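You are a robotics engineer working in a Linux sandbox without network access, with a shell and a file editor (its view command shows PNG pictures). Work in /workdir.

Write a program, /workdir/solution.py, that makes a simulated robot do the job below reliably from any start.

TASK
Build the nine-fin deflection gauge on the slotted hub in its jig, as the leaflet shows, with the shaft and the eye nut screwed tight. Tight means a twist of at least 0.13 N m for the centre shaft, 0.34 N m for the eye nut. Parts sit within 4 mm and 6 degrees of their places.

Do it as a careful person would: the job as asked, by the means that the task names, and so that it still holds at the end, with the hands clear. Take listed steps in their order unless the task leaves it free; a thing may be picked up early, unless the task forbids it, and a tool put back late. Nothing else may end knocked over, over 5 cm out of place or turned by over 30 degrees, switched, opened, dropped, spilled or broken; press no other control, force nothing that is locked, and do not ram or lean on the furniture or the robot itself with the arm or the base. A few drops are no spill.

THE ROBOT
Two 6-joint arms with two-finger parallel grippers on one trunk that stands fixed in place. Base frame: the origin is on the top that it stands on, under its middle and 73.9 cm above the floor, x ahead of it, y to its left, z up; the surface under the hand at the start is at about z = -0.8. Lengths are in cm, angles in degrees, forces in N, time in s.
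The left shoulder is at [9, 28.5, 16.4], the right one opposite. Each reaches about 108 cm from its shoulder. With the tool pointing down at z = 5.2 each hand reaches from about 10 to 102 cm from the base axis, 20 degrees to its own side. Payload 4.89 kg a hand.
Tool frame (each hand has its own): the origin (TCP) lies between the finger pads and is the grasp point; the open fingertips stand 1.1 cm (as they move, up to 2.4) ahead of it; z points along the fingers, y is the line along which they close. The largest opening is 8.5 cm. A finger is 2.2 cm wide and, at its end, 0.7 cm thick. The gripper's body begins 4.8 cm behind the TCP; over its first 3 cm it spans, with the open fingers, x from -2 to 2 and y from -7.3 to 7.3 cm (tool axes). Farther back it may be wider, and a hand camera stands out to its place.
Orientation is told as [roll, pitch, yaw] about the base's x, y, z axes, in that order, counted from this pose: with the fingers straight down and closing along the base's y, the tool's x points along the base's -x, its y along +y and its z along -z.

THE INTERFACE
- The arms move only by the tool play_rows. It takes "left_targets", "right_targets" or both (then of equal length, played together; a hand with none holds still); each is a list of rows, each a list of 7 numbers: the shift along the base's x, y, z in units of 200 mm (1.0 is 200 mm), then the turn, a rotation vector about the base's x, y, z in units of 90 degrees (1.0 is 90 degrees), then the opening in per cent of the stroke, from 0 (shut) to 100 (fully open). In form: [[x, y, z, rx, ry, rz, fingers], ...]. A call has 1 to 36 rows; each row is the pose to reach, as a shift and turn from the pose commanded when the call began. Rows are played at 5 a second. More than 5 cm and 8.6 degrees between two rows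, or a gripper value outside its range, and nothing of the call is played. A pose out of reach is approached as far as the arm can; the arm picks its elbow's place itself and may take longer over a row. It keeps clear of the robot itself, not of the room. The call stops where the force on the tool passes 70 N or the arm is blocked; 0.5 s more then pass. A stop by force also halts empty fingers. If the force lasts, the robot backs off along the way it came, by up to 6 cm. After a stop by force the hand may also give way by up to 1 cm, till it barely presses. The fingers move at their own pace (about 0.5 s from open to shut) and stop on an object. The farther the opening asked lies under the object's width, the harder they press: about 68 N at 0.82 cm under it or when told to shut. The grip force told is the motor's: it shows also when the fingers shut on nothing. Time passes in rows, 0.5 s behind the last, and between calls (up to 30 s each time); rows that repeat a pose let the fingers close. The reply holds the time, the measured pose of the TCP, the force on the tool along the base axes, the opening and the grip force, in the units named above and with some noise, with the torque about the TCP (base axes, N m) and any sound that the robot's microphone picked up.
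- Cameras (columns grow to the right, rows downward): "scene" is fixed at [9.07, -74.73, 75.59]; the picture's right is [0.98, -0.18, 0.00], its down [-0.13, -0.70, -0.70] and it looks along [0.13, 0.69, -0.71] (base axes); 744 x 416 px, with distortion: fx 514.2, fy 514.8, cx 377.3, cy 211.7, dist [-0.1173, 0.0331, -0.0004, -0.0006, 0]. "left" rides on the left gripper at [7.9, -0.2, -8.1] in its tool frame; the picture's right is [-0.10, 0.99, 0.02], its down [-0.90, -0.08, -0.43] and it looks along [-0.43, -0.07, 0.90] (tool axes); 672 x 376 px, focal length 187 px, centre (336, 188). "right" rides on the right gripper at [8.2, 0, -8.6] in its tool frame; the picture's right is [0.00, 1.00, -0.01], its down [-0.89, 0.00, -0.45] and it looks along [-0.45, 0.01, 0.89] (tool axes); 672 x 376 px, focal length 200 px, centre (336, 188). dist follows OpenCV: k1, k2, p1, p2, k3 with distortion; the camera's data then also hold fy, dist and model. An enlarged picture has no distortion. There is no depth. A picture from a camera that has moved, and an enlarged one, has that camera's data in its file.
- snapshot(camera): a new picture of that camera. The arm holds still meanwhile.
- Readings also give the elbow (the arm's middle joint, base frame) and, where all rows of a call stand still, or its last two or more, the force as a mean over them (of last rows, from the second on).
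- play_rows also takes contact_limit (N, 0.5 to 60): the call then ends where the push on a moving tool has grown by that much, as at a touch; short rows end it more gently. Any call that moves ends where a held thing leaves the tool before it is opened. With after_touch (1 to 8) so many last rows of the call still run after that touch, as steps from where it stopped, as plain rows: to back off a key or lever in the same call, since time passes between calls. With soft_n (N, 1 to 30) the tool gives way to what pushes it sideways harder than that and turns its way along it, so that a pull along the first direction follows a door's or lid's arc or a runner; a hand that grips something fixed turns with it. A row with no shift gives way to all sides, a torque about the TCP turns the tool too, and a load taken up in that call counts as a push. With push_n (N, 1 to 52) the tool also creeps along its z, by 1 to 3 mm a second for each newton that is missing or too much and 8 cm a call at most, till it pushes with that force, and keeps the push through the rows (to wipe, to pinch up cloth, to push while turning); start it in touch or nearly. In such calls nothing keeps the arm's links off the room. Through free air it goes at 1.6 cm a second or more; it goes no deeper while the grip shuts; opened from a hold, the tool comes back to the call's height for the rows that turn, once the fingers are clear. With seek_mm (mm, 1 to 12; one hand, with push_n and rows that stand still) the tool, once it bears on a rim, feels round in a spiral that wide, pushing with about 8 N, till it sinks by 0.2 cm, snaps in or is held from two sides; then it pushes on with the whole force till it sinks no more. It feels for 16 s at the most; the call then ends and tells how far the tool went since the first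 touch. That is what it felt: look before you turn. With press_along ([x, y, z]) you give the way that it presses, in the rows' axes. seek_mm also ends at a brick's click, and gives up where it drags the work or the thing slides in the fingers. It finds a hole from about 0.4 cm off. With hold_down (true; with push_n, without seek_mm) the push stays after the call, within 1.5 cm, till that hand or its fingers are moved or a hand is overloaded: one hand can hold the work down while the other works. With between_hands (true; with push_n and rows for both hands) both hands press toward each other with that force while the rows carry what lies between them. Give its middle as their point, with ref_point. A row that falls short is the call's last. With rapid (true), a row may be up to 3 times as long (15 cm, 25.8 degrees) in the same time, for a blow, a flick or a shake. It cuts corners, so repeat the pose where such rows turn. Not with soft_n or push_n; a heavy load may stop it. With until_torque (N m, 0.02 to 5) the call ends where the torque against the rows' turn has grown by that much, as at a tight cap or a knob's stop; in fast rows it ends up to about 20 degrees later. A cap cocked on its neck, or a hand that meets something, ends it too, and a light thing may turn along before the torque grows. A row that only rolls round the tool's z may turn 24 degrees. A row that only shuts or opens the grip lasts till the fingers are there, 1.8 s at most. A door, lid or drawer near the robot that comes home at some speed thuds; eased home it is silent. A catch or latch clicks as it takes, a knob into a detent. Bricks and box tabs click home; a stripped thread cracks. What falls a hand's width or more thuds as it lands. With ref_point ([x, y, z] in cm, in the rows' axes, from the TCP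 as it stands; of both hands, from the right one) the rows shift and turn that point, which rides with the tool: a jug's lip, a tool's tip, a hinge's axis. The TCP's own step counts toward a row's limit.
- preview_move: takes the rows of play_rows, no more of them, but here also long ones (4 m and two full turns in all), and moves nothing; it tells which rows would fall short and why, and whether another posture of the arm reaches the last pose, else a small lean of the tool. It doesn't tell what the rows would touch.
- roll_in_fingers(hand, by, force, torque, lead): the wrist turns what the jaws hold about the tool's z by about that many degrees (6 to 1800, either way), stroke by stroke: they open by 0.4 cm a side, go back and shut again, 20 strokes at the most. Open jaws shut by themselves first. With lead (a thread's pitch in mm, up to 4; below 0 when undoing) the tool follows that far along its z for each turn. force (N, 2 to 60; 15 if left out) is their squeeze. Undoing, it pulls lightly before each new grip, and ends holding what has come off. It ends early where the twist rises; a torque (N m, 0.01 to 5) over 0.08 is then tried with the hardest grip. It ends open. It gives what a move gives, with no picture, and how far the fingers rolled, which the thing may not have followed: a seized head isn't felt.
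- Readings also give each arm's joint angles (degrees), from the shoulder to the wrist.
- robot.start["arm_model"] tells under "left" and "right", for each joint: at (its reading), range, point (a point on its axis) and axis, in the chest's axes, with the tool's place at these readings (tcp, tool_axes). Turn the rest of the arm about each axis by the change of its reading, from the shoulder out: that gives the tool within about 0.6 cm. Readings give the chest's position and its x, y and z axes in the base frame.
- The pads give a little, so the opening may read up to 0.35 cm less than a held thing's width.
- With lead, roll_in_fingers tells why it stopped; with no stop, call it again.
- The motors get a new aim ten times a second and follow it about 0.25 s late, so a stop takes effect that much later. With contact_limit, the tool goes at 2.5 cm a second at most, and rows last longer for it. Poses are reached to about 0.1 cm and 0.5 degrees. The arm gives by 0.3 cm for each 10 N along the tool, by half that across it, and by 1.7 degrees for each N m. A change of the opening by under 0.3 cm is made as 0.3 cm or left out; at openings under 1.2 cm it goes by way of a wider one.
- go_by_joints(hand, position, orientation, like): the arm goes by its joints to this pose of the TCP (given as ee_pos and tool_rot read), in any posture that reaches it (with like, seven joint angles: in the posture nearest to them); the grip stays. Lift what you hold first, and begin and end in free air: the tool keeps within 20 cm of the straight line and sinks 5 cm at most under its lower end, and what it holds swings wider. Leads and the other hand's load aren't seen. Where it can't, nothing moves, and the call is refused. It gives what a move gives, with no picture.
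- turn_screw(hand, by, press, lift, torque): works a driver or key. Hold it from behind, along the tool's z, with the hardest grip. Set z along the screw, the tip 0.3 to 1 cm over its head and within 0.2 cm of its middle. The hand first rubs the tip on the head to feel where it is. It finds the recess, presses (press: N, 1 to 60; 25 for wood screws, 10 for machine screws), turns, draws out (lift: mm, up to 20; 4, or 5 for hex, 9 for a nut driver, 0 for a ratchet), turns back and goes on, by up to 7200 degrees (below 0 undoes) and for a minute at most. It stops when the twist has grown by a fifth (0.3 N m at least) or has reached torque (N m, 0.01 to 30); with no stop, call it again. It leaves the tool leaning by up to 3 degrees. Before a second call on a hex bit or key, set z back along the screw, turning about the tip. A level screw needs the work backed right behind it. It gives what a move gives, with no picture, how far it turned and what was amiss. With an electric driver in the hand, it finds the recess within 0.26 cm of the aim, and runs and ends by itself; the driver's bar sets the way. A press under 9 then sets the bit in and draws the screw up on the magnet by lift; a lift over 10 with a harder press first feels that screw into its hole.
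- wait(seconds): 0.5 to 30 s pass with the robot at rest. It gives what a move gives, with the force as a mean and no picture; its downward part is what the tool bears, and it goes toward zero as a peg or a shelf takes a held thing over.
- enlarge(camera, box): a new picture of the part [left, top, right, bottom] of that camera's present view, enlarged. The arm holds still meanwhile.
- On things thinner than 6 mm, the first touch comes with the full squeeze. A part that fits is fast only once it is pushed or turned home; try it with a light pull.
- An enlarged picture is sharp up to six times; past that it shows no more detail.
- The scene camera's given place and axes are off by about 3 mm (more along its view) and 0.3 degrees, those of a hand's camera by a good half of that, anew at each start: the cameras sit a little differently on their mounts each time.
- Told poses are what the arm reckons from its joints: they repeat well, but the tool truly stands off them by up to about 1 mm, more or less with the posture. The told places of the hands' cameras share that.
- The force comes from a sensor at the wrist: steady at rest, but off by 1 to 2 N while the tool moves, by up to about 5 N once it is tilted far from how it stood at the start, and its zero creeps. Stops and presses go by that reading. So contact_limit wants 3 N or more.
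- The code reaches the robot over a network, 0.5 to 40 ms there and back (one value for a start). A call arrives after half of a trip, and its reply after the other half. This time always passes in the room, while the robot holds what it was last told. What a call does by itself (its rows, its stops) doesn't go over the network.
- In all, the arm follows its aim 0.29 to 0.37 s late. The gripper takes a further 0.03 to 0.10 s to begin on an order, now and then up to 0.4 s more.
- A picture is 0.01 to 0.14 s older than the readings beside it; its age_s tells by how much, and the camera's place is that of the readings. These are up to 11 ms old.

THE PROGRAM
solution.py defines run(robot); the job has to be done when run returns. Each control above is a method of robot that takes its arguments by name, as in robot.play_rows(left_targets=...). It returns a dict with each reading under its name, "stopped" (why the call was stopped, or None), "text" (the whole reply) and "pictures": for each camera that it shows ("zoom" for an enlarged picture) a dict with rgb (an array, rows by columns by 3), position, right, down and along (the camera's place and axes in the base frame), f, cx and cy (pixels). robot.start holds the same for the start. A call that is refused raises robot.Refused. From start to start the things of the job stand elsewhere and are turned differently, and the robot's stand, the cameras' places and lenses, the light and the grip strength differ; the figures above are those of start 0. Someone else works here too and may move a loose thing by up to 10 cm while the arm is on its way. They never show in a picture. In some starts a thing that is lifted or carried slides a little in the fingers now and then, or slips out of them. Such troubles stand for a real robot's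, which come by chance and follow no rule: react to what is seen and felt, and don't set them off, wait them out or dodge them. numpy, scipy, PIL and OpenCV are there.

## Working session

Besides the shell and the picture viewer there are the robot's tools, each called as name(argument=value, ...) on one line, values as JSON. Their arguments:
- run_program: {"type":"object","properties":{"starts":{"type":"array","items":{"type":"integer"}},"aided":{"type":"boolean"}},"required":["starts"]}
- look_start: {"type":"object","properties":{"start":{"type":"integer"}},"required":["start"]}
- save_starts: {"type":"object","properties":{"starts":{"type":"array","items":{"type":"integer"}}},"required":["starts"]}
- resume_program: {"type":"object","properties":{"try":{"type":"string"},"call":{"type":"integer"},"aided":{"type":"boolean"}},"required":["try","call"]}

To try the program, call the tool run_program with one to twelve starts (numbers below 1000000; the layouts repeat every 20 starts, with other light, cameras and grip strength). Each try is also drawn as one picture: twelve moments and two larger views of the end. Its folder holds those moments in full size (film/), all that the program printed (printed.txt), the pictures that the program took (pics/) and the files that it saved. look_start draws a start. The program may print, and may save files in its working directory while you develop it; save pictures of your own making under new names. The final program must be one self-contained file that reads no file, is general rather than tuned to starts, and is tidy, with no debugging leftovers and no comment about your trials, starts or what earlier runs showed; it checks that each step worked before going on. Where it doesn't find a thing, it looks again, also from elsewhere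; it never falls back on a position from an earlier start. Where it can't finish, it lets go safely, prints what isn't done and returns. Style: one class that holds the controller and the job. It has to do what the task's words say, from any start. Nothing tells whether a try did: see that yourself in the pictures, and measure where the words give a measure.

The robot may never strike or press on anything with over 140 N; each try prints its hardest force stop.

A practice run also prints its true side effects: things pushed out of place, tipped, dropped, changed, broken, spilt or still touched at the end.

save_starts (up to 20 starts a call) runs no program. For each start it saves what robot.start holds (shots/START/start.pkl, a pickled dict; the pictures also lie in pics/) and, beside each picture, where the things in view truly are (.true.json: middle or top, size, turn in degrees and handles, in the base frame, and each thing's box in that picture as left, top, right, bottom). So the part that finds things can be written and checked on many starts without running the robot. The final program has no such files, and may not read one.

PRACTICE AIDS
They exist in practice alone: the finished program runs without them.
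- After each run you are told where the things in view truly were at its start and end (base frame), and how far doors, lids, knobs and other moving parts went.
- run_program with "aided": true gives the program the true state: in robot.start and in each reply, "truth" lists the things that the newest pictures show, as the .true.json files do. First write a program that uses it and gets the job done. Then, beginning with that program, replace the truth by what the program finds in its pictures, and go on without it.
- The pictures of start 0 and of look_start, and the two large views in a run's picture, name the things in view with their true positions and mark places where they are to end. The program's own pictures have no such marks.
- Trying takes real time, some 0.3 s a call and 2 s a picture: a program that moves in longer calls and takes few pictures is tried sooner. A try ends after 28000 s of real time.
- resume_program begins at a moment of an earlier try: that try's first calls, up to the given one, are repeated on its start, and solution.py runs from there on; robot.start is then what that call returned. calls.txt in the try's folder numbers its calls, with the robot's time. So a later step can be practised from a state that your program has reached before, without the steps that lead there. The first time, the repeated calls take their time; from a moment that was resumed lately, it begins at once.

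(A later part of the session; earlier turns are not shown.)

View /workdir/tmp/a.png

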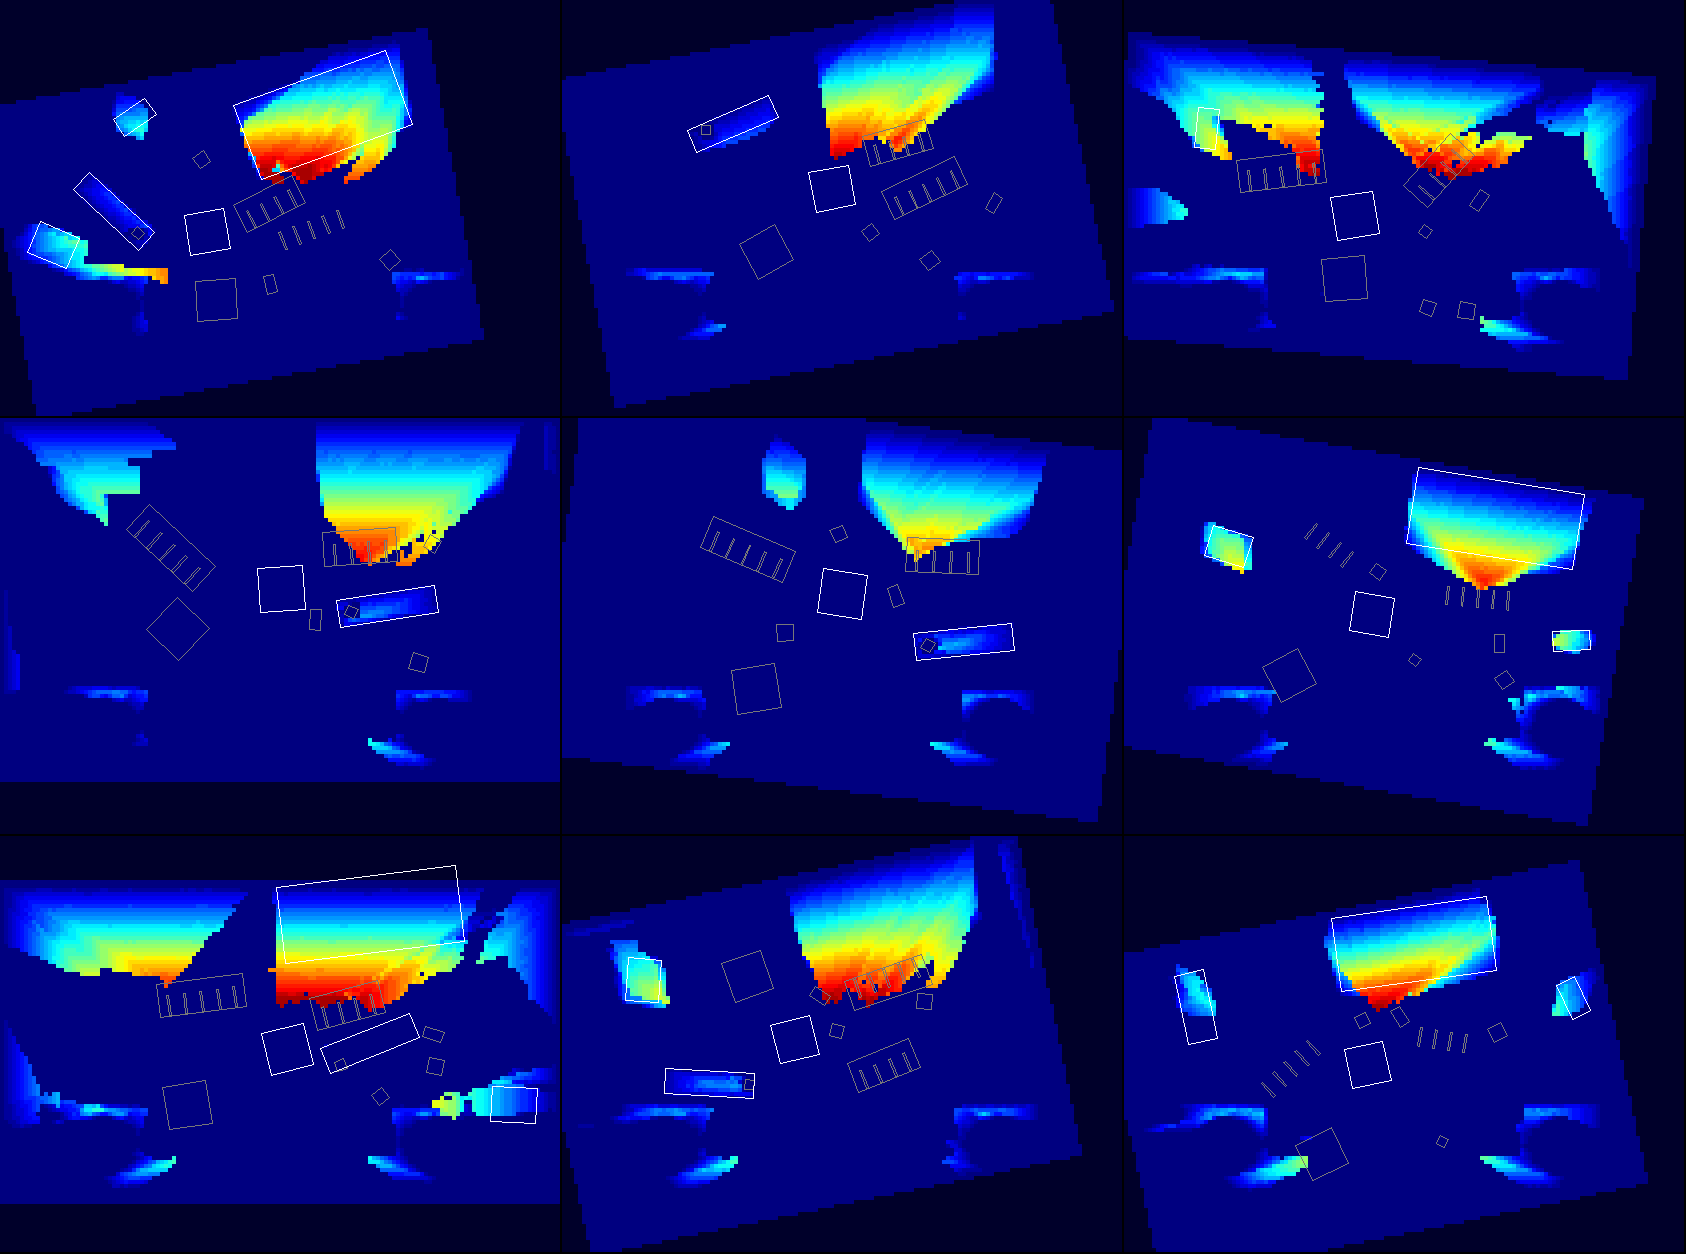

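```bash
cd /workdir && ls -la . dev tmp | head -100 && cat dev/p1.py
```

```text
.:
total 48
drwxr-xr-x  8 agent agent  4096 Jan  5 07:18 .
drwxr-xr-x 22 root  root   4096 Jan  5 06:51 ..
drwxr-xr-x  2 agent agent  4096 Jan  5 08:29 dev
drwxr-xr-x  2 agent agent  4096 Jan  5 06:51 pics
drwxr-xr-x 27 agent agent  4096 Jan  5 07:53 runs
drwxr-xr-x 46 agent agent  4096 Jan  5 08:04 shots
-rw-r--r--  1 agent agent 10327 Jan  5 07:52 solution.py
drwxr-xr-x  3 agent agent  4096 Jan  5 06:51 start0
drwxr-xr-x  2 agent agent  4096 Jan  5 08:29 tmp

dev:
total 112
drwxr-xr-x 2 agent agent  4096 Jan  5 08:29 .
drwxr-xr-x 8 agent agent  4096 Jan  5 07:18 ..
-rw-r--r-- 1 agent agent  1166 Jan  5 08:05 data.py
-rw-r--r-- 1 agent agent   645 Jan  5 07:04 e1.py
-rw-r--r-- 1 agent agent  2033 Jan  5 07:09 e2.py
-rw-r--r-- 1 agent agent   899 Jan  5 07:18 e3.py
-rw-r--r-- 1 agent agent  5297 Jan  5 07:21 e4.py
-rw-r--r-- 1 agent agent  2128 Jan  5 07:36 e5.py
-rw-r--r-- 1 agent agent  1685 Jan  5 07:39 e6.py
-rw-r--r-- 1 agent agent  1072 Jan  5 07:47 e7.py
-rw-r--r-- 1 agent agent  4633 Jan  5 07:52 e8.py
-rw-r--r-- 1 agent agent  2914 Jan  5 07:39 kin.py
-rw-r--r-- 1 agent agent  2691 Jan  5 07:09 lib0.py
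-rw-r--r-- 1 agent agent    89 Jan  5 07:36 log.py
-rw-r--r-- 1 agent agent  8251 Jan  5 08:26 p1.py
-rw-r--r-- 1 agent agent 14207 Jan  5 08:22 p2.py
-rw-r--r-- 1 agent agent  9982 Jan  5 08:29 p3.py
-rw-r--r-- 1 agent agent  2111 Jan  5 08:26 t.py
-rw-r--r-- 1 agent agent  1682 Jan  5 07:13 util.py

tmp:
total 16656
drwxr-xr-x 2 agent agent    4096 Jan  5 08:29 .
drwxr-xr-x 8 agent agent    4096 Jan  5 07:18 ..
-rw-r--r-- 1 agent agent  179830 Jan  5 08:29 a.png
-rw-r--r-- 1 agent agent     753 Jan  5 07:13 a.py
-rw-r--r-- 1 agent agent 2600069 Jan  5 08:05 b.png
-rw-r--r-- 1 agent agent    6304 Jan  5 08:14 cal.pkl
-rw-r--r-- 1 agent agent 2399076 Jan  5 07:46 m.png
-rw-r--r-- 1 agent agent 1881028 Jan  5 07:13 m2.png
-rw-r--r-- 1 agent agent    5720 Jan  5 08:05 mem.txt
-rw-r--r-- 1 agent agent     622 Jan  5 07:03 mont.py
-rw-r--r-- 1 agent agent    2512 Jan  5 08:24 o1.txt
-rw-r--r-- 1 agent agent    2012 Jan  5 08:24 o2.txt
-rw-r--r-- 1 agent agent 4976730 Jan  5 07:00 scenes0.png
-rw-r--r-- 1 agent agent 4919372 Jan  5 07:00 scenes1.png
-rw-r--r-- 1 agent agent     586 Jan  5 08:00 slips.py
-rw-r--r-- 1 agent agent    1344 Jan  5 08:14 t1.py
-rw-r--r-- 1 agent agent     570 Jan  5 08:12 t2.py
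-rw-r--r-- 1 agent agent    2094 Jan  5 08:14 t3.py
-rw-r--r-- 1 agent agent     820 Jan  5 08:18 t4.py
-rw-r--r-- 1 agent agent    2068 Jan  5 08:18 t5.py
-rw-r--r-- 1 agent agent     338 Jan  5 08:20 t6.py
-rw-r--r-- 1 agent agent    1707 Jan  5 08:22 t7.py
-rw-r--r-- 1 agent agent    1093 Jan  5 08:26 t8.py
-rw-r--r-- 1 agent agent    1220 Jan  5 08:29 t9.py
-rw-r--r-- 1 agent agent     825 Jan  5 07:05 truth.py
"""Builds the nine-fin deflection gauge: shaft, nine fins, nose cap, washer, collar, eye nut.

Lengths are in cm and angles in degrees.  A thing is a drawing of a part together with a place,
a turn and a size; it is found by laying the drawing's edges over the hand cameras' pictures.
"""
from itertools import product
from types import SimpleNamespace as Record

import cv2
import numpy as np
from scipy import ndimage
from scipy.spatial.transform import Rotation

cv2.setNumThreads(1)

# ---------------------------------------------------------------- geometry

AXES = np.eye(3)
AHEAD, LEFT, UP = AXES
LEVEL = np.array([1., 1., 0.])


def norm(v):
    return np.linalg.norm(v, axis=-1)


def unit(v):
    return v / (norm(v)[..., None] + 1e-12)


def wrap(angle):
    return (angle + 180) % 360 - 180


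def heading(angle):
    a = np.radians(angle)
    return np.stack([np.cos(a), np.sin(a), 0 * a], -1)


def bearing(v):
    return np.degrees(np.arctan2(v[..., 1], v[..., 0]))


def turn(axis, angle=1.):
    return Rotation.from_rotvec(np.multiply.outer(angle, axis), degrees=True).as_matrix()


def turn_of(R):
    return Rotation.from_matrix(R).as_rotvec(degrees=True)


def frame(z, x):
    """The axes with this z whose x lies nearest to the given one."""
    z = unit(z)
    x = unit(x - z * (x @ z))
    return np.stack([x, np.cross(z, x), z], 1)


def lattice(reach, step):
    """Level shifts that fill a disc."""
    line = np.arange(-round(reach / step), round(reach / step) + 1) * step
    return np.array([(x, y, 0.) for x in line for y in line if np.hypot(x, y) <= reach + 1e-6])


# ---------------------------------------------------------------- drawings of the parts

GRAIN = 0.02
SPACING = 0.2


def strung(a, b):
    """Evenly spaced points between two corners."""
    count = max(1, round(norm(b - a) / SPACING))
    return a + np.outer((np.arange(count) + .5) / count, b - a)


def solid(profile, thickness=None, smooth=False, R=AXES, p=(0, 0, 0)):
    """An anticlockwise x-z profile, revolved about z or, given a thickness, drawn out along y.

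    creases holds (point, tangent, normal, normal) and skin (point, normal, half facet) rows.
    """
    corners = np.array([(x, 0., z) for x, z in profile])
    following = np.roll(corners, -1, 0)
    normals = unit(np.cross(LEFT, following - corners))
    creases, skin = [], []
    for a, b, normal, before in zip(corners, following, normals, np.roll(normals, 1, 0)):
        if thickness:
            half = LEFT * thickness / 2
            creases += [(q, LEFT, normal, before) for q in strung(a - half, a + half)]
            creases += [(q + s * half, unit(b - a), normal, s * LEFT) for q in strung(a, b) for s in (1, -1)]
            continue
        count = max(round(2 * np.pi * max(a[0], .5) / SPACING), 1)
        if smooth:
            skin += [(Z @ (a + b) / 2, Z @ normal, Z @ unit(b - a) * np.tan(np.pi / len(corners)))
                     for Z in turn(UP, np.arange(count) * 360 / count)]
            continue
        if a[0] > 0:
            creases += [(Z @ a, Z @ LEFT, Z @ normal, Z @ before) for Z in turn(UP, np.arange(count) * 360 / count)]
        if abs(normal[0]) > .9 and min(a[0], b[0]) > 0 and normal[0] > 0:
            skin += [(Z @ q, Z @ normal, Z @ LEFT * np.tan(np.pi / 45))
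                     for Z in turn(UP, np.arange(45) * 8.) for q in strung(a, b)]
    low = corners[:, ::2].min(0) - 2 * GRAIN - (0 if thickness else .2, 0)
    drawn = corners[:, ::2] - np.outer((corners[:, 0] == 0) & (not thickness), (.2, 0))
    cells = np.round((drawn - low) / GRAIN).astype(np.int32)
    filled = cv2.fillPoly(np.zeros(cells.max(0)[::-1] + 3, np.uint8), [cells], 1)
    creases, skin = np.reshape(creases, (-1, 4, 3)) @ R.T, np.reshape(skin, (-1, 3, 3)) @ R.T
    creases[:, 0] += p
    skin[:, 0] += p
    return Record(creases=creases, skin=skin, filled=cv2.erode(filled, None, iterations=2), low=low,
                  thickness=thickness, R=R, p=np.array(p, float))


def within(body, points):
    q = (points - body.p) @ body.R
    across = q[..., 0] if body.thickness else np.hypot(q[..., 0], q[..., 1])
    rows, columns = body.filled.shape
    row = np.clip((q[..., 2] - body.low[1]) / GRAIN + .5, 0, rows - 1).astype(int)
    column = np.clip((across - body.low[0]) / GRAIN + .5, 0, columns - 1).astype(int)
    inside = body.filled[row, column] > 0
    return inside & (abs(q[..., 1]) < body.thickness / 2 - GRAIN) if body.thickness else inside


def drawing(*bodies, marks=()):
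    creases = np.concatenate([b.creases for b in bodies] + [np.reshape(marks, (-1, 4, 3))])
    skin = np.concatenate([b.skin for b in bodies])
    points = np.concatenate([creases[:, 0], skin[:, 0]])
    return Record(bodies=bodies, creases=creases, skin=skin,
                  box=np.array(list(product(*zip(points.min(0), points.max(0))))))


def slot_marks():
    """The rims and the throats of the hub's nine chamfered slots."""
    marks = []
    for Z, (grow, z) in product(turn(UP, np.arange(9) * 40.), ((0, -.15), (.15, 0))):
        corners = np.array([(x, y * (.3 + grow), z) for x, y in
                            ((2.1, -1), (4.42 + grow, -1), (4.42 + grow, 1), (2.1, 1), (2.1, -1))])
        for a, b in list(zip(corners, corners[1:]))[:3 if grow else 4]:
            marks += [(Z @ q, Z @ unit(b - a), UP, UP) for q in strung(a, b)]
    return marks


def ring(bore, radius, height):
    return drawing(solid([(bore, 0), (radius, 0), (radius, height), (bore, height)]))


HUB_HEIGHT, STUD_HEIGHT = 6.27, 2.17
SHAFT_HEIGHT, FIN_HEIGHT, TAB_HEIGHT, FIN_WIDTH = 16.8, 14.26, 1.81, 5.15
EYE_HEIGHT, EYE_RADIUS = 3.57, 1.8
FIN_END = [(0, 0), (2.25, 0), (2.25, TAB_HEIGHT), (3.4, TAB_HEIGHT), (FIN_WIDTH, 3.87)]
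DRAWINGS = {
    'hub': drawing(solid([(0, -2), (5.58, -2), (5.58, -.13), (5.45, 0), (1.58, 0), (1.58, .65), (.5, .65),
                          (.5, STUD_HEIGHT), (0, STUD_HEIGHT)]), marks=slot_marks()),
    'shaft': drawing(solid([(0, 0), (1.275, 0), (1.275, 11.6), (.745, 11.6), (.745, 15.23), (.49, 15.4),
                            (.45, SHAFT_HEIGHT), (0, SHAFT_HEIGHT)])),
    'fin': drawing(solid(FIN_END + [(x, FIN_HEIGHT - z) for x, z in FIN_END[::-1]], thickness=.53)),
    'cap': drawing(solid([(.78, 0), (5.58, 0), (5.58, 1.85), (4.95, 2.4), (1.6, 2.4), (1.6, 4.1), (.78, 4.1)])),
    'washer': ring(.78, 1.72, .5),
    'collar': ring(.78, 2.05, .9),
    'nut': drawing(solid([(.5, 0), (1.37, 0), (1.37, 1.4), (.5, 1.4)]),
                   solid([(EYE_RADIUS + .485 * c, .485 * s) for c, s, _ in heading(np.arange(36) * 10.)],
                         smooth=True, R=turn(AHEAD, 90.), p=(0, 0, EYE_HEIGHT))),
}


def thing(kind, p, R, size):
    return Record(kind=kind, p=np.array(p, float), R=R, size=np.array(size, float))


def moved(part, shift=0., R=AXES):
    return thing(part.kind, part.p + shift, R @ part.R, part.size)


def at(part, points):
    """Where points of the drawing lie in the room."""
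    return part.p + (np.asarray(points) * part.size) @ part.R.T


def local(part, points):
    return (points - part.p) @ part.R / part.size


RAY = np.r_[.08, .16, .3:4:.2, 4:18:.4]


def hidden(points, eye, part):
    """Which of these points the part hides from the eye."""
    start = local(part, points)
    probes = start[:, None] + RAY[:, None] * unit(local(part, eye) - start)[:, None]
    return np.any([within(body, probes).any(1) for body in DRAWINGS[part.kind].bodies], 0)


def outline(part, eye):
    """Points and tangents of the part's edges as seen from the eye."""
    creases, skin = DRAWINGS[part.kind].creases, DRAWINGS[part.kind].skin
    origin = local(part, eye)
    creases = creases[np.einsum('nkj,nj->nk', creases[:, 2:], unit(origin - creases[:, 0])).max(1) > .04]
    sight = unit(origin - skin[:, 0])
    grazed = abs((skin[:, 1] * sight).sum(1)) < abs((skin[:, 2] * sight).sum(1))
    points = np.concatenate([creases[:, 0], skin[grazed, 0]])
    tangents = np.concatenate([creases[:, 1], np.cross(skin[grazed, 1], skin[grazed, 2])])
    sunk = np.r_[(creases[:, 2] == creases[:, 3]).all(1), np.zeros(grazed.sum())]
    seen = ~hidden(at(part, points + .15 * np.outer(sunk, UP)), eye, part)
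    return at(part, points[seen]), unit((tangents[seen] * part.size) @ part.R.T)
```

```bash
cd /workdir && cat dev/p2.py
```

```text
# ---------------------------------------------------------------- pictures

def view_of(picture, hand, tool):
    told = np.stack([picture['right'], picture['down'], picture['along']], 1)
    eye = np.array(picture['position'], float)
    return Record(rgb=picture['rgb'], f=picture['f'], centre=np.array([picture['cx'], picture['cy']]) - .5,
                  told_eye=eye, told_axes=told, eye=eye, axes=told, hand=hand, tool=tool, blind=np.zeros((0, 4)))


def remount(view, error):
    """Corrects the camera's told place by its mounting error: a shift and a turn in the tool's axes."""
    view.eye = view.told_eye + view.tool @ error[:3]
    view.axes = turn(view.tool @ error[3:]) @ view.told_axes


def project(view, points):
    q = ((points - view.eye) @ view.axes).astype(np.float32)
    return q[..., :2] * np.float32(view.f) / np.maximum(q[..., 2:], 1e-3) + view.centre.astype(np.float32)


def shown(view, pixels, margin=2):
    height, width = view.rgb.shape[:2]
    x, y = pixels[..., 0], pixels[..., 1]
    return (x > margin) & (y > margin) & (x < width - 1 - margin) & (y < height - 1 - margin)


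def sample(image, pixels):
    flat = pixels.reshape(len(pixels), -1, 2)
    return cv2.remap(image, flat, None, cv2.INTER_LINEAR).reshape(pixels.shape[:-1] + image.shape[2:])


def blur(image, sigma):
    return cv2.GaussianBlur(image, (0, 0), sigma)


def tones(rgb):
    """The colours, mixed and scaled so that the wood's grain and the noise make steps of about one."""
    image = blur(np.sqrt(rgb.astype(np.float32) + 8), .7)
    steps = np.concatenate([(image[1::3, ::3] - image[:-1:3, ::3]).reshape(-1, 3),
                            (image[::3, 1::3] - image[::3, :-1:3]).reshape(-1, 3)])
    calm = steps[norm(steps) <= np.percentile(norm(steps), 80)]
    spread, mix = np.linalg.eigh(calm.T @ calm / len(calm))
    return cv2.transform(image, (mix / np.sqrt(spread + .02 * spread.max() + 1e-6)).T)


def edge_field(tone):
    """For each pixel twice the direction across its edge, as a vector that is 1 long on a clear edge."""
    dx, dy = (cv2.Sobel(tone, cv2.CV_32F, *order, scale=1 / 8) for order in ((1, 0), (0, 1)))
    xx, yy, xy = (cv2.transform(a, np.ones((1, 3))) for a in (dx * dx, dy * dy, dx * dy))
    return np.dstack([xx - yy, 2 * xy]) / (xx + yy + 12)[..., None]


def cut(views, part, margin):
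    """The pieces of these views that show the part, made ready for measuring."""
    pieces = []
    for view in views:
        corners = at(part, DRAWINGS[part.kind].box)
        depth = (corners - view.eye) @ view.axes[:, 2]
        pixels, pixel = project(view, corners), depth.mean() / view.f
        if depth.min() < 2:
            continue
        low = np.maximum(pixels.min(0) - (margin + 2) / pixel, 0).astype(int)
        high = np.minimum(pixels.max(0) + (margin + 2) / pixel, view.rgb.shape[1::-1]).astype(int)
        if (high - low).min() > 16 and shown(view, pixels).sum() >= 2:
            piece = Record(**vars(view))
            piece.rgb, piece.centre, piece.pixel = view.rgb[low[1]:high[1], low[0]:high[0]], view.centre - low, pixel
            piece.tone = tones(piece.rgb)
            piece.field = edge_field(piece.tone)
            pieces.append(piece)
    return pieces


def seen_edges(part, view, others=()):
    """Points on the part's edges that the view can show, their tangents and the ways across them."""
    points, tangents = outline(part, view.eye)
    sight = unit(points - view.eye)
    across = np.cross(tangents, sight)
    keep = shown(view, project(view, points)) & (norm(across) > (np.arange(len(points)) * .618) % 1 * .8 + .05)
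    balls = view.blind[:, :3] - view.eye
    along = sight @ balls.T
    keep &= ~((norm(balls) ** 2 - along ** 2 < view.blind[:, 3] ** 2) & (along > 0)
              & (along < norm(points - view.eye)[:, None])).any(1)
    for other in others:
        keep[keep] = ~hidden(points[keep], view.eye, other)
    return points[keep], tangents[keep], unit(across[keep])


def likeness(part, pieces, shifts=np.zeros((1, 3)), others=(), step=0.):
    """For each shift of the part, the share of its edges that the pictures show."""
    total, count = np.zeros(len(shifts)), 20
    for view in pieces:
        points, tangents, _ = seen_edges(part, view, others)
        if len(points):
            dx, dy = unit(project(view, points + .1 * tangents) - project(view, points)).T
            field = blur(view.field, max(.5 * step / view.pixel, .3))
            found = sample(field, project(view, points + shifts[:, None]))
            total -= found[..., 0] @ (dx * dx - dy * dy) + found[..., 1] @ (2 * dx * dy)
            count += len(points)
    return total / count


def search(guesses, pieces, shifts, step, others=()):
    """The guess and shift that the pictures bear out best."""
    scores = np.array([likeness(guess, pieces, shifts, others, step) for guess in guesses])
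    which, where = np.unravel_index(scores.argmax(), scores.shape)
    return moved(guesses[which], shifts[where])


def edge_offsets(view, points, tangents, across, reach):
    """How far across each point the picture's edge lies, and how clear it is."""
    step = max(reach / 6, .7 * view.pixel)
    offsets = np.arange(-7.5, 8) * step
    probes = (points[:, None, None] + offsets[:, None, None] * across[:, None, None]
              + np.array([-.07, 0, .07])[:, None] * tangents[:, None, None])
    rise = norm(np.diff(sample(view.tone, project(view, probes)).mean(2), axis=1))
    middle = np.arange(-6, 7) * step
    before, here, after = rise[:, :-2], rise[:, 1:-1], rise[:, 2:]
    clear = here ** 2 / (here ** 2 + 12 * step / view.pixel) * (here >= before) * (here > after)
    best = (clear * np.sqrt(np.sqrt(here)) * np.exp(-(middle / max(reach, 2 * view.pixel)) ** 2 * 2)).argmax(1)
    pick = np.arange(len(points)), best
    fine = .5 * (after - before)[pick] / np.maximum((2 * here - before - after)[pick], 1e-6)
    return middle[best] + np.clip(fine, -.5, .5) * step, clear[pick]


def fit(part, pieces, slack, reach=.4, others=(), axes=AXES):
    """Lays the part's edges on those in the pictures.

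    slack tells how far it may shift along and turn about the axes, and grow in width and height.
    """
    slack, gone = np.r_[slack, np.zeros(8 - len(slack))], np.zeros(8)
    for reach in np.r_[np.geomspace(reach, .08, 5), .08]:
        middle = at(part, DRAWINGS[part.kind].box.mean(0))
        rows, offsets, weights, widths = [], [], [], []
        for view in pieces:
            points, tangents, across = seen_edges(part, view, others)
            if len(points):
                offset, clear = edge_offsets(view, points, tangents, across, reach)
                growth = (points - part.p) @ part.R * (across @ part.R)
                rows.append(np.c_[across @ axes, np.radians(np.cross(points - middle, across) @ axes),
                                  growth[:, :2].sum(1), growth[:, 2]] * slack)
                offsets.append(offset)
                weights.append(clear / (.05 ** 2 + (3 * view.pixel) ** 2))
                widths.append(np.full(len(points), max(reach / 2, view.pixel)))
        if not rows:
            break
        rows, offsets, weights, widths = map(np.concatenate, (rows, offsets, weights, widths))
        step = np.zeros(8)
        for _ in range(4):
            weighted = rows.T * weights / (1 + ((offsets - rows @ step) / widths) ** 2) ** 2
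            step = np.linalg.solve(weighted @ rows + np.eye(8), weighted @ offsets - gone)
        gone += step
        step *= slack
        R = turn(axes @ step[3:6])
        part = thing(part.kind, middle + axes @ step[:3] + R @ (part.p - middle), R @ part.R,
                     part.size * (1 + step[[6, 6, 7]]))
    return part


def mounting_error(sightings):
    """The camera's mounting error under which the (view, place) sightings of one thing agree.

    The thing's place and size and a lean of the whole wrist are reckoned along with it.
    """
    slack = np.r_[np.repeat([.2, .15, .15, 10], 3), .1]
    mean = np.mean([place for _, place in sightings], 0)
    rows, gaps = [], []
    for view, place in sightings:
        ray = place - view.eye
        swing = np.radians(np.cross(AXES, ray).T)
        weight = (AXES - .85 * np.outer(unit(ray), unit(ray))) / .02
        rows.append(weight @ np.c_[view.tool, swing @ view.tool, swing, -AXES, ray] * slack)
        gaps.append(weight @ (mean - place))
    rows, gaps = np.concatenate(rows), np.concatenate(gaps)
    return (np.linalg.solve(rows.T @ rows + np.eye(len(slack)), rows.T @ gaps) * slack)[:6]


# ---------------------------------------------------------------- searching the whole bench

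CORNER, EXTENT = np.array([-20., -72., 0.]), np.array([104, 140, 50])
FINE = 8


def unblocked(view):
    """The pixels that the robot itself doesn't cover."""
    mask = np.zeros(view.rgb.shape[:2], np.uint8)
    mask[2:-2, 2:-2] = 1
    rim = heading(np.arange(12) * 30.)
    for ball in view.blind:
        sight = ball[:3] - view.eye
        if sight @ view.axes[:, 2] > ball[3] + .3:
            pixels = project(view, ball[:3] + 1.1 * ball[3] * rim @ frame(sight, view.axes[:, 0]).T)
            cv2.fillConvexPoly(mask, np.clip(pixels, -9999, 9999).astype(np.int32), 0)
    return mask


def from_above(view, image, corner, cells, scale=FINE):
    """The image redrawn on the level plane through the corner; columns run along x, rows along y."""
    lens = np.array([[view.f, 0, view.centre[0]], [0, view.f, view.centre[1]], [0, 0, 1]])
    plane = lens @ view.axes.T @ np.c_[AHEAD / scale, LEFT / scale, corner - view.eye]
    return cv2.warpPerspective(image, plane, tuple(map(int, cells)), flags=cv2.INTER_LINEAR | cv2.WARP_INVERSE_MAP)


def footprint(view, z):
    """The part of the bench's plan that the view shows at this height: its corner, size and slices."""
    height, width = view.rgb.shape[:2]
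    rays = np.c_[(np.array(list(product((0, width), (0, height)))) - view.centre) / view.f, np.ones(4)] @ view.axes.T
    spots = (view.eye + rays * (z - view.eye[2]) / np.minimum(rays[:, 2:], -.2) - CORNER)[:, :2] * FINE
    low = np.clip(spots.min(0), 0, EXTENT[:2] * FINE - 8).astype(int)
    high = np.clip(spots.max(0), low + 8, EXTENT[:2] * FINE).astype(int)
    return np.r_[CORNER[:2] + low / FINE, z], high - low, np.s_[low[1]:high[1], low[0]:high[0]]


def plan_fields(views, heights):
    """For each height, the edges that the views agree on."""
    total = np.zeros((len(heights), *EXTENT[1::-1] * FINE, 3), np.float32)
    for view in views:
        tone, mask = tones(view.rgb), unblocked(view)
        for layer, z in zip(total, heights):
            corner, cells, place = footprint(view, z)
            valid = cv2.erode(from_above(view, mask, corner, cells), None, iterations=2)
            layer[place] += np.dstack([edge_field(from_above(view, tone, corner, cells)) * valid[..., None], valid])
    return total[..., :2] / (total[..., 2:] + 1)


def peaks(score, count, apart):
    """The cells of the highest summits of a map, as (row, column)."""
    top = np.argwhere((score == cv2.dilate(score, np.ones((2 * apart + 1,) * 2))) & (score > 0))
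    return top[np.argsort(-score[tuple(top.T)])[:count]]


def candidates(views, guesses, heights, count):
    """The places where the edges that a guess has at these heights show best."""
    fields, best, which = plan_fields(views, heights), 0, 0
    for index, guess in enumerate(guesses):
        points, tangents = outline(guess, guess.p + (1, 1, 300))
        cells = np.round((points - guess.p)[:, 1::-1] * FINE).astype(int)
        half, twice, score, used = abs(cells).max() + 2, heading(2 * bearing(tangents)), 0, 0
        for field, z in zip(fields, heights):
            near = (abs(points[:, 2] - z) < .6) & (abs(tangents[:, 2]) < .5)
            used += near.sum()
            for channel in (0, 1):
                kernel = np.zeros((2 * half + 1,) * 2, np.float32)
                np.add.at(kernel, tuple((cells[near] + half).T), -twice[near, channel])
                score = score + cv2.filter2D(field[..., channel], -1, blur(kernel, .6), borderType=cv2.BORDER_CONSTANT)
        which, best = np.where(score / used > best, index, which), np.maximum(best, score / used)
    return [moved(guesses[which[row, column]], (CORNER + (column / FINE, row / FINE, 0)) * LEVEL)
            for row, column in peaks(best, count, FINE)]


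def hub_candidates(views):
    """Places with a nine-fold pattern of dark slots, the clearest first."""
    x, y = np.meshgrid(*[np.arange(-4 * FINE, 4 * FINE + 1) / FINE] * 2)
    band = (abs(np.hypot(x, y) - 3.1) < .8).astype(np.float32)
    wave = band / band.sum() * np.exp(9j * np.arctan2(y, x))
    found = []
    for view in views:
        corner, cells, _ = footprint(view, HUB_HEIGHT - .5)
        dark = -np.log(from_above(view, cv2.cvtColor(view.rgb, cv2.COLOR_RGB2GRAY), corner, cells) + np.float32(15))
        swing = cv2.filter2D(dark, -1, wave.real) + 1j * cv2.filter2D(dark, -1, wave.imag)
        mean, square = (cv2.filter2D(a, -1, band / band.sum()) for a in (dark, dark * dark))
        score = abs(swing) / np.sqrt(abs(square - mean * mean) + .01)
        for row, column in peaks(score, 1, FINE):
            found.append((score[row, column], thing('hub', corner + (column / FINE, row / FINE, 0),
                                                    turn(UP, np.angle(swing[row, column], deg=True) / 9), (.95, .95, 1))))
    return [hub for _, hub in sorted(found, key=lambda pair: -pair[0])]


def bench_height(views, middle, span):
    """The height at which the views show the same grain of the wood round this point."""
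    greys = [np.log(cv2.cvtColor(view.rgb, cv2.COLOR_RGB2GRAY) + np.float32(15)) for view in views]
    grains = [np.tanh((blur(grey, 1) - blur(grey, 5)) * 30) * unblocked(view) for grey, view in zip(greys, views)]
    heights, scores = middle[2] + np.arange(-span, span, .05), []
    for z in heights:
        plans = np.array([from_above(view, grain, np.r_[middle[:2] - 16, z], (320, 320), 10)
                          for view, grain in zip(views, grains)])
        scores.append((plans.sum(0) ** 2 - (plans ** 2).sum(0)).sum())
    return heights[np.argmax(scores)]
```

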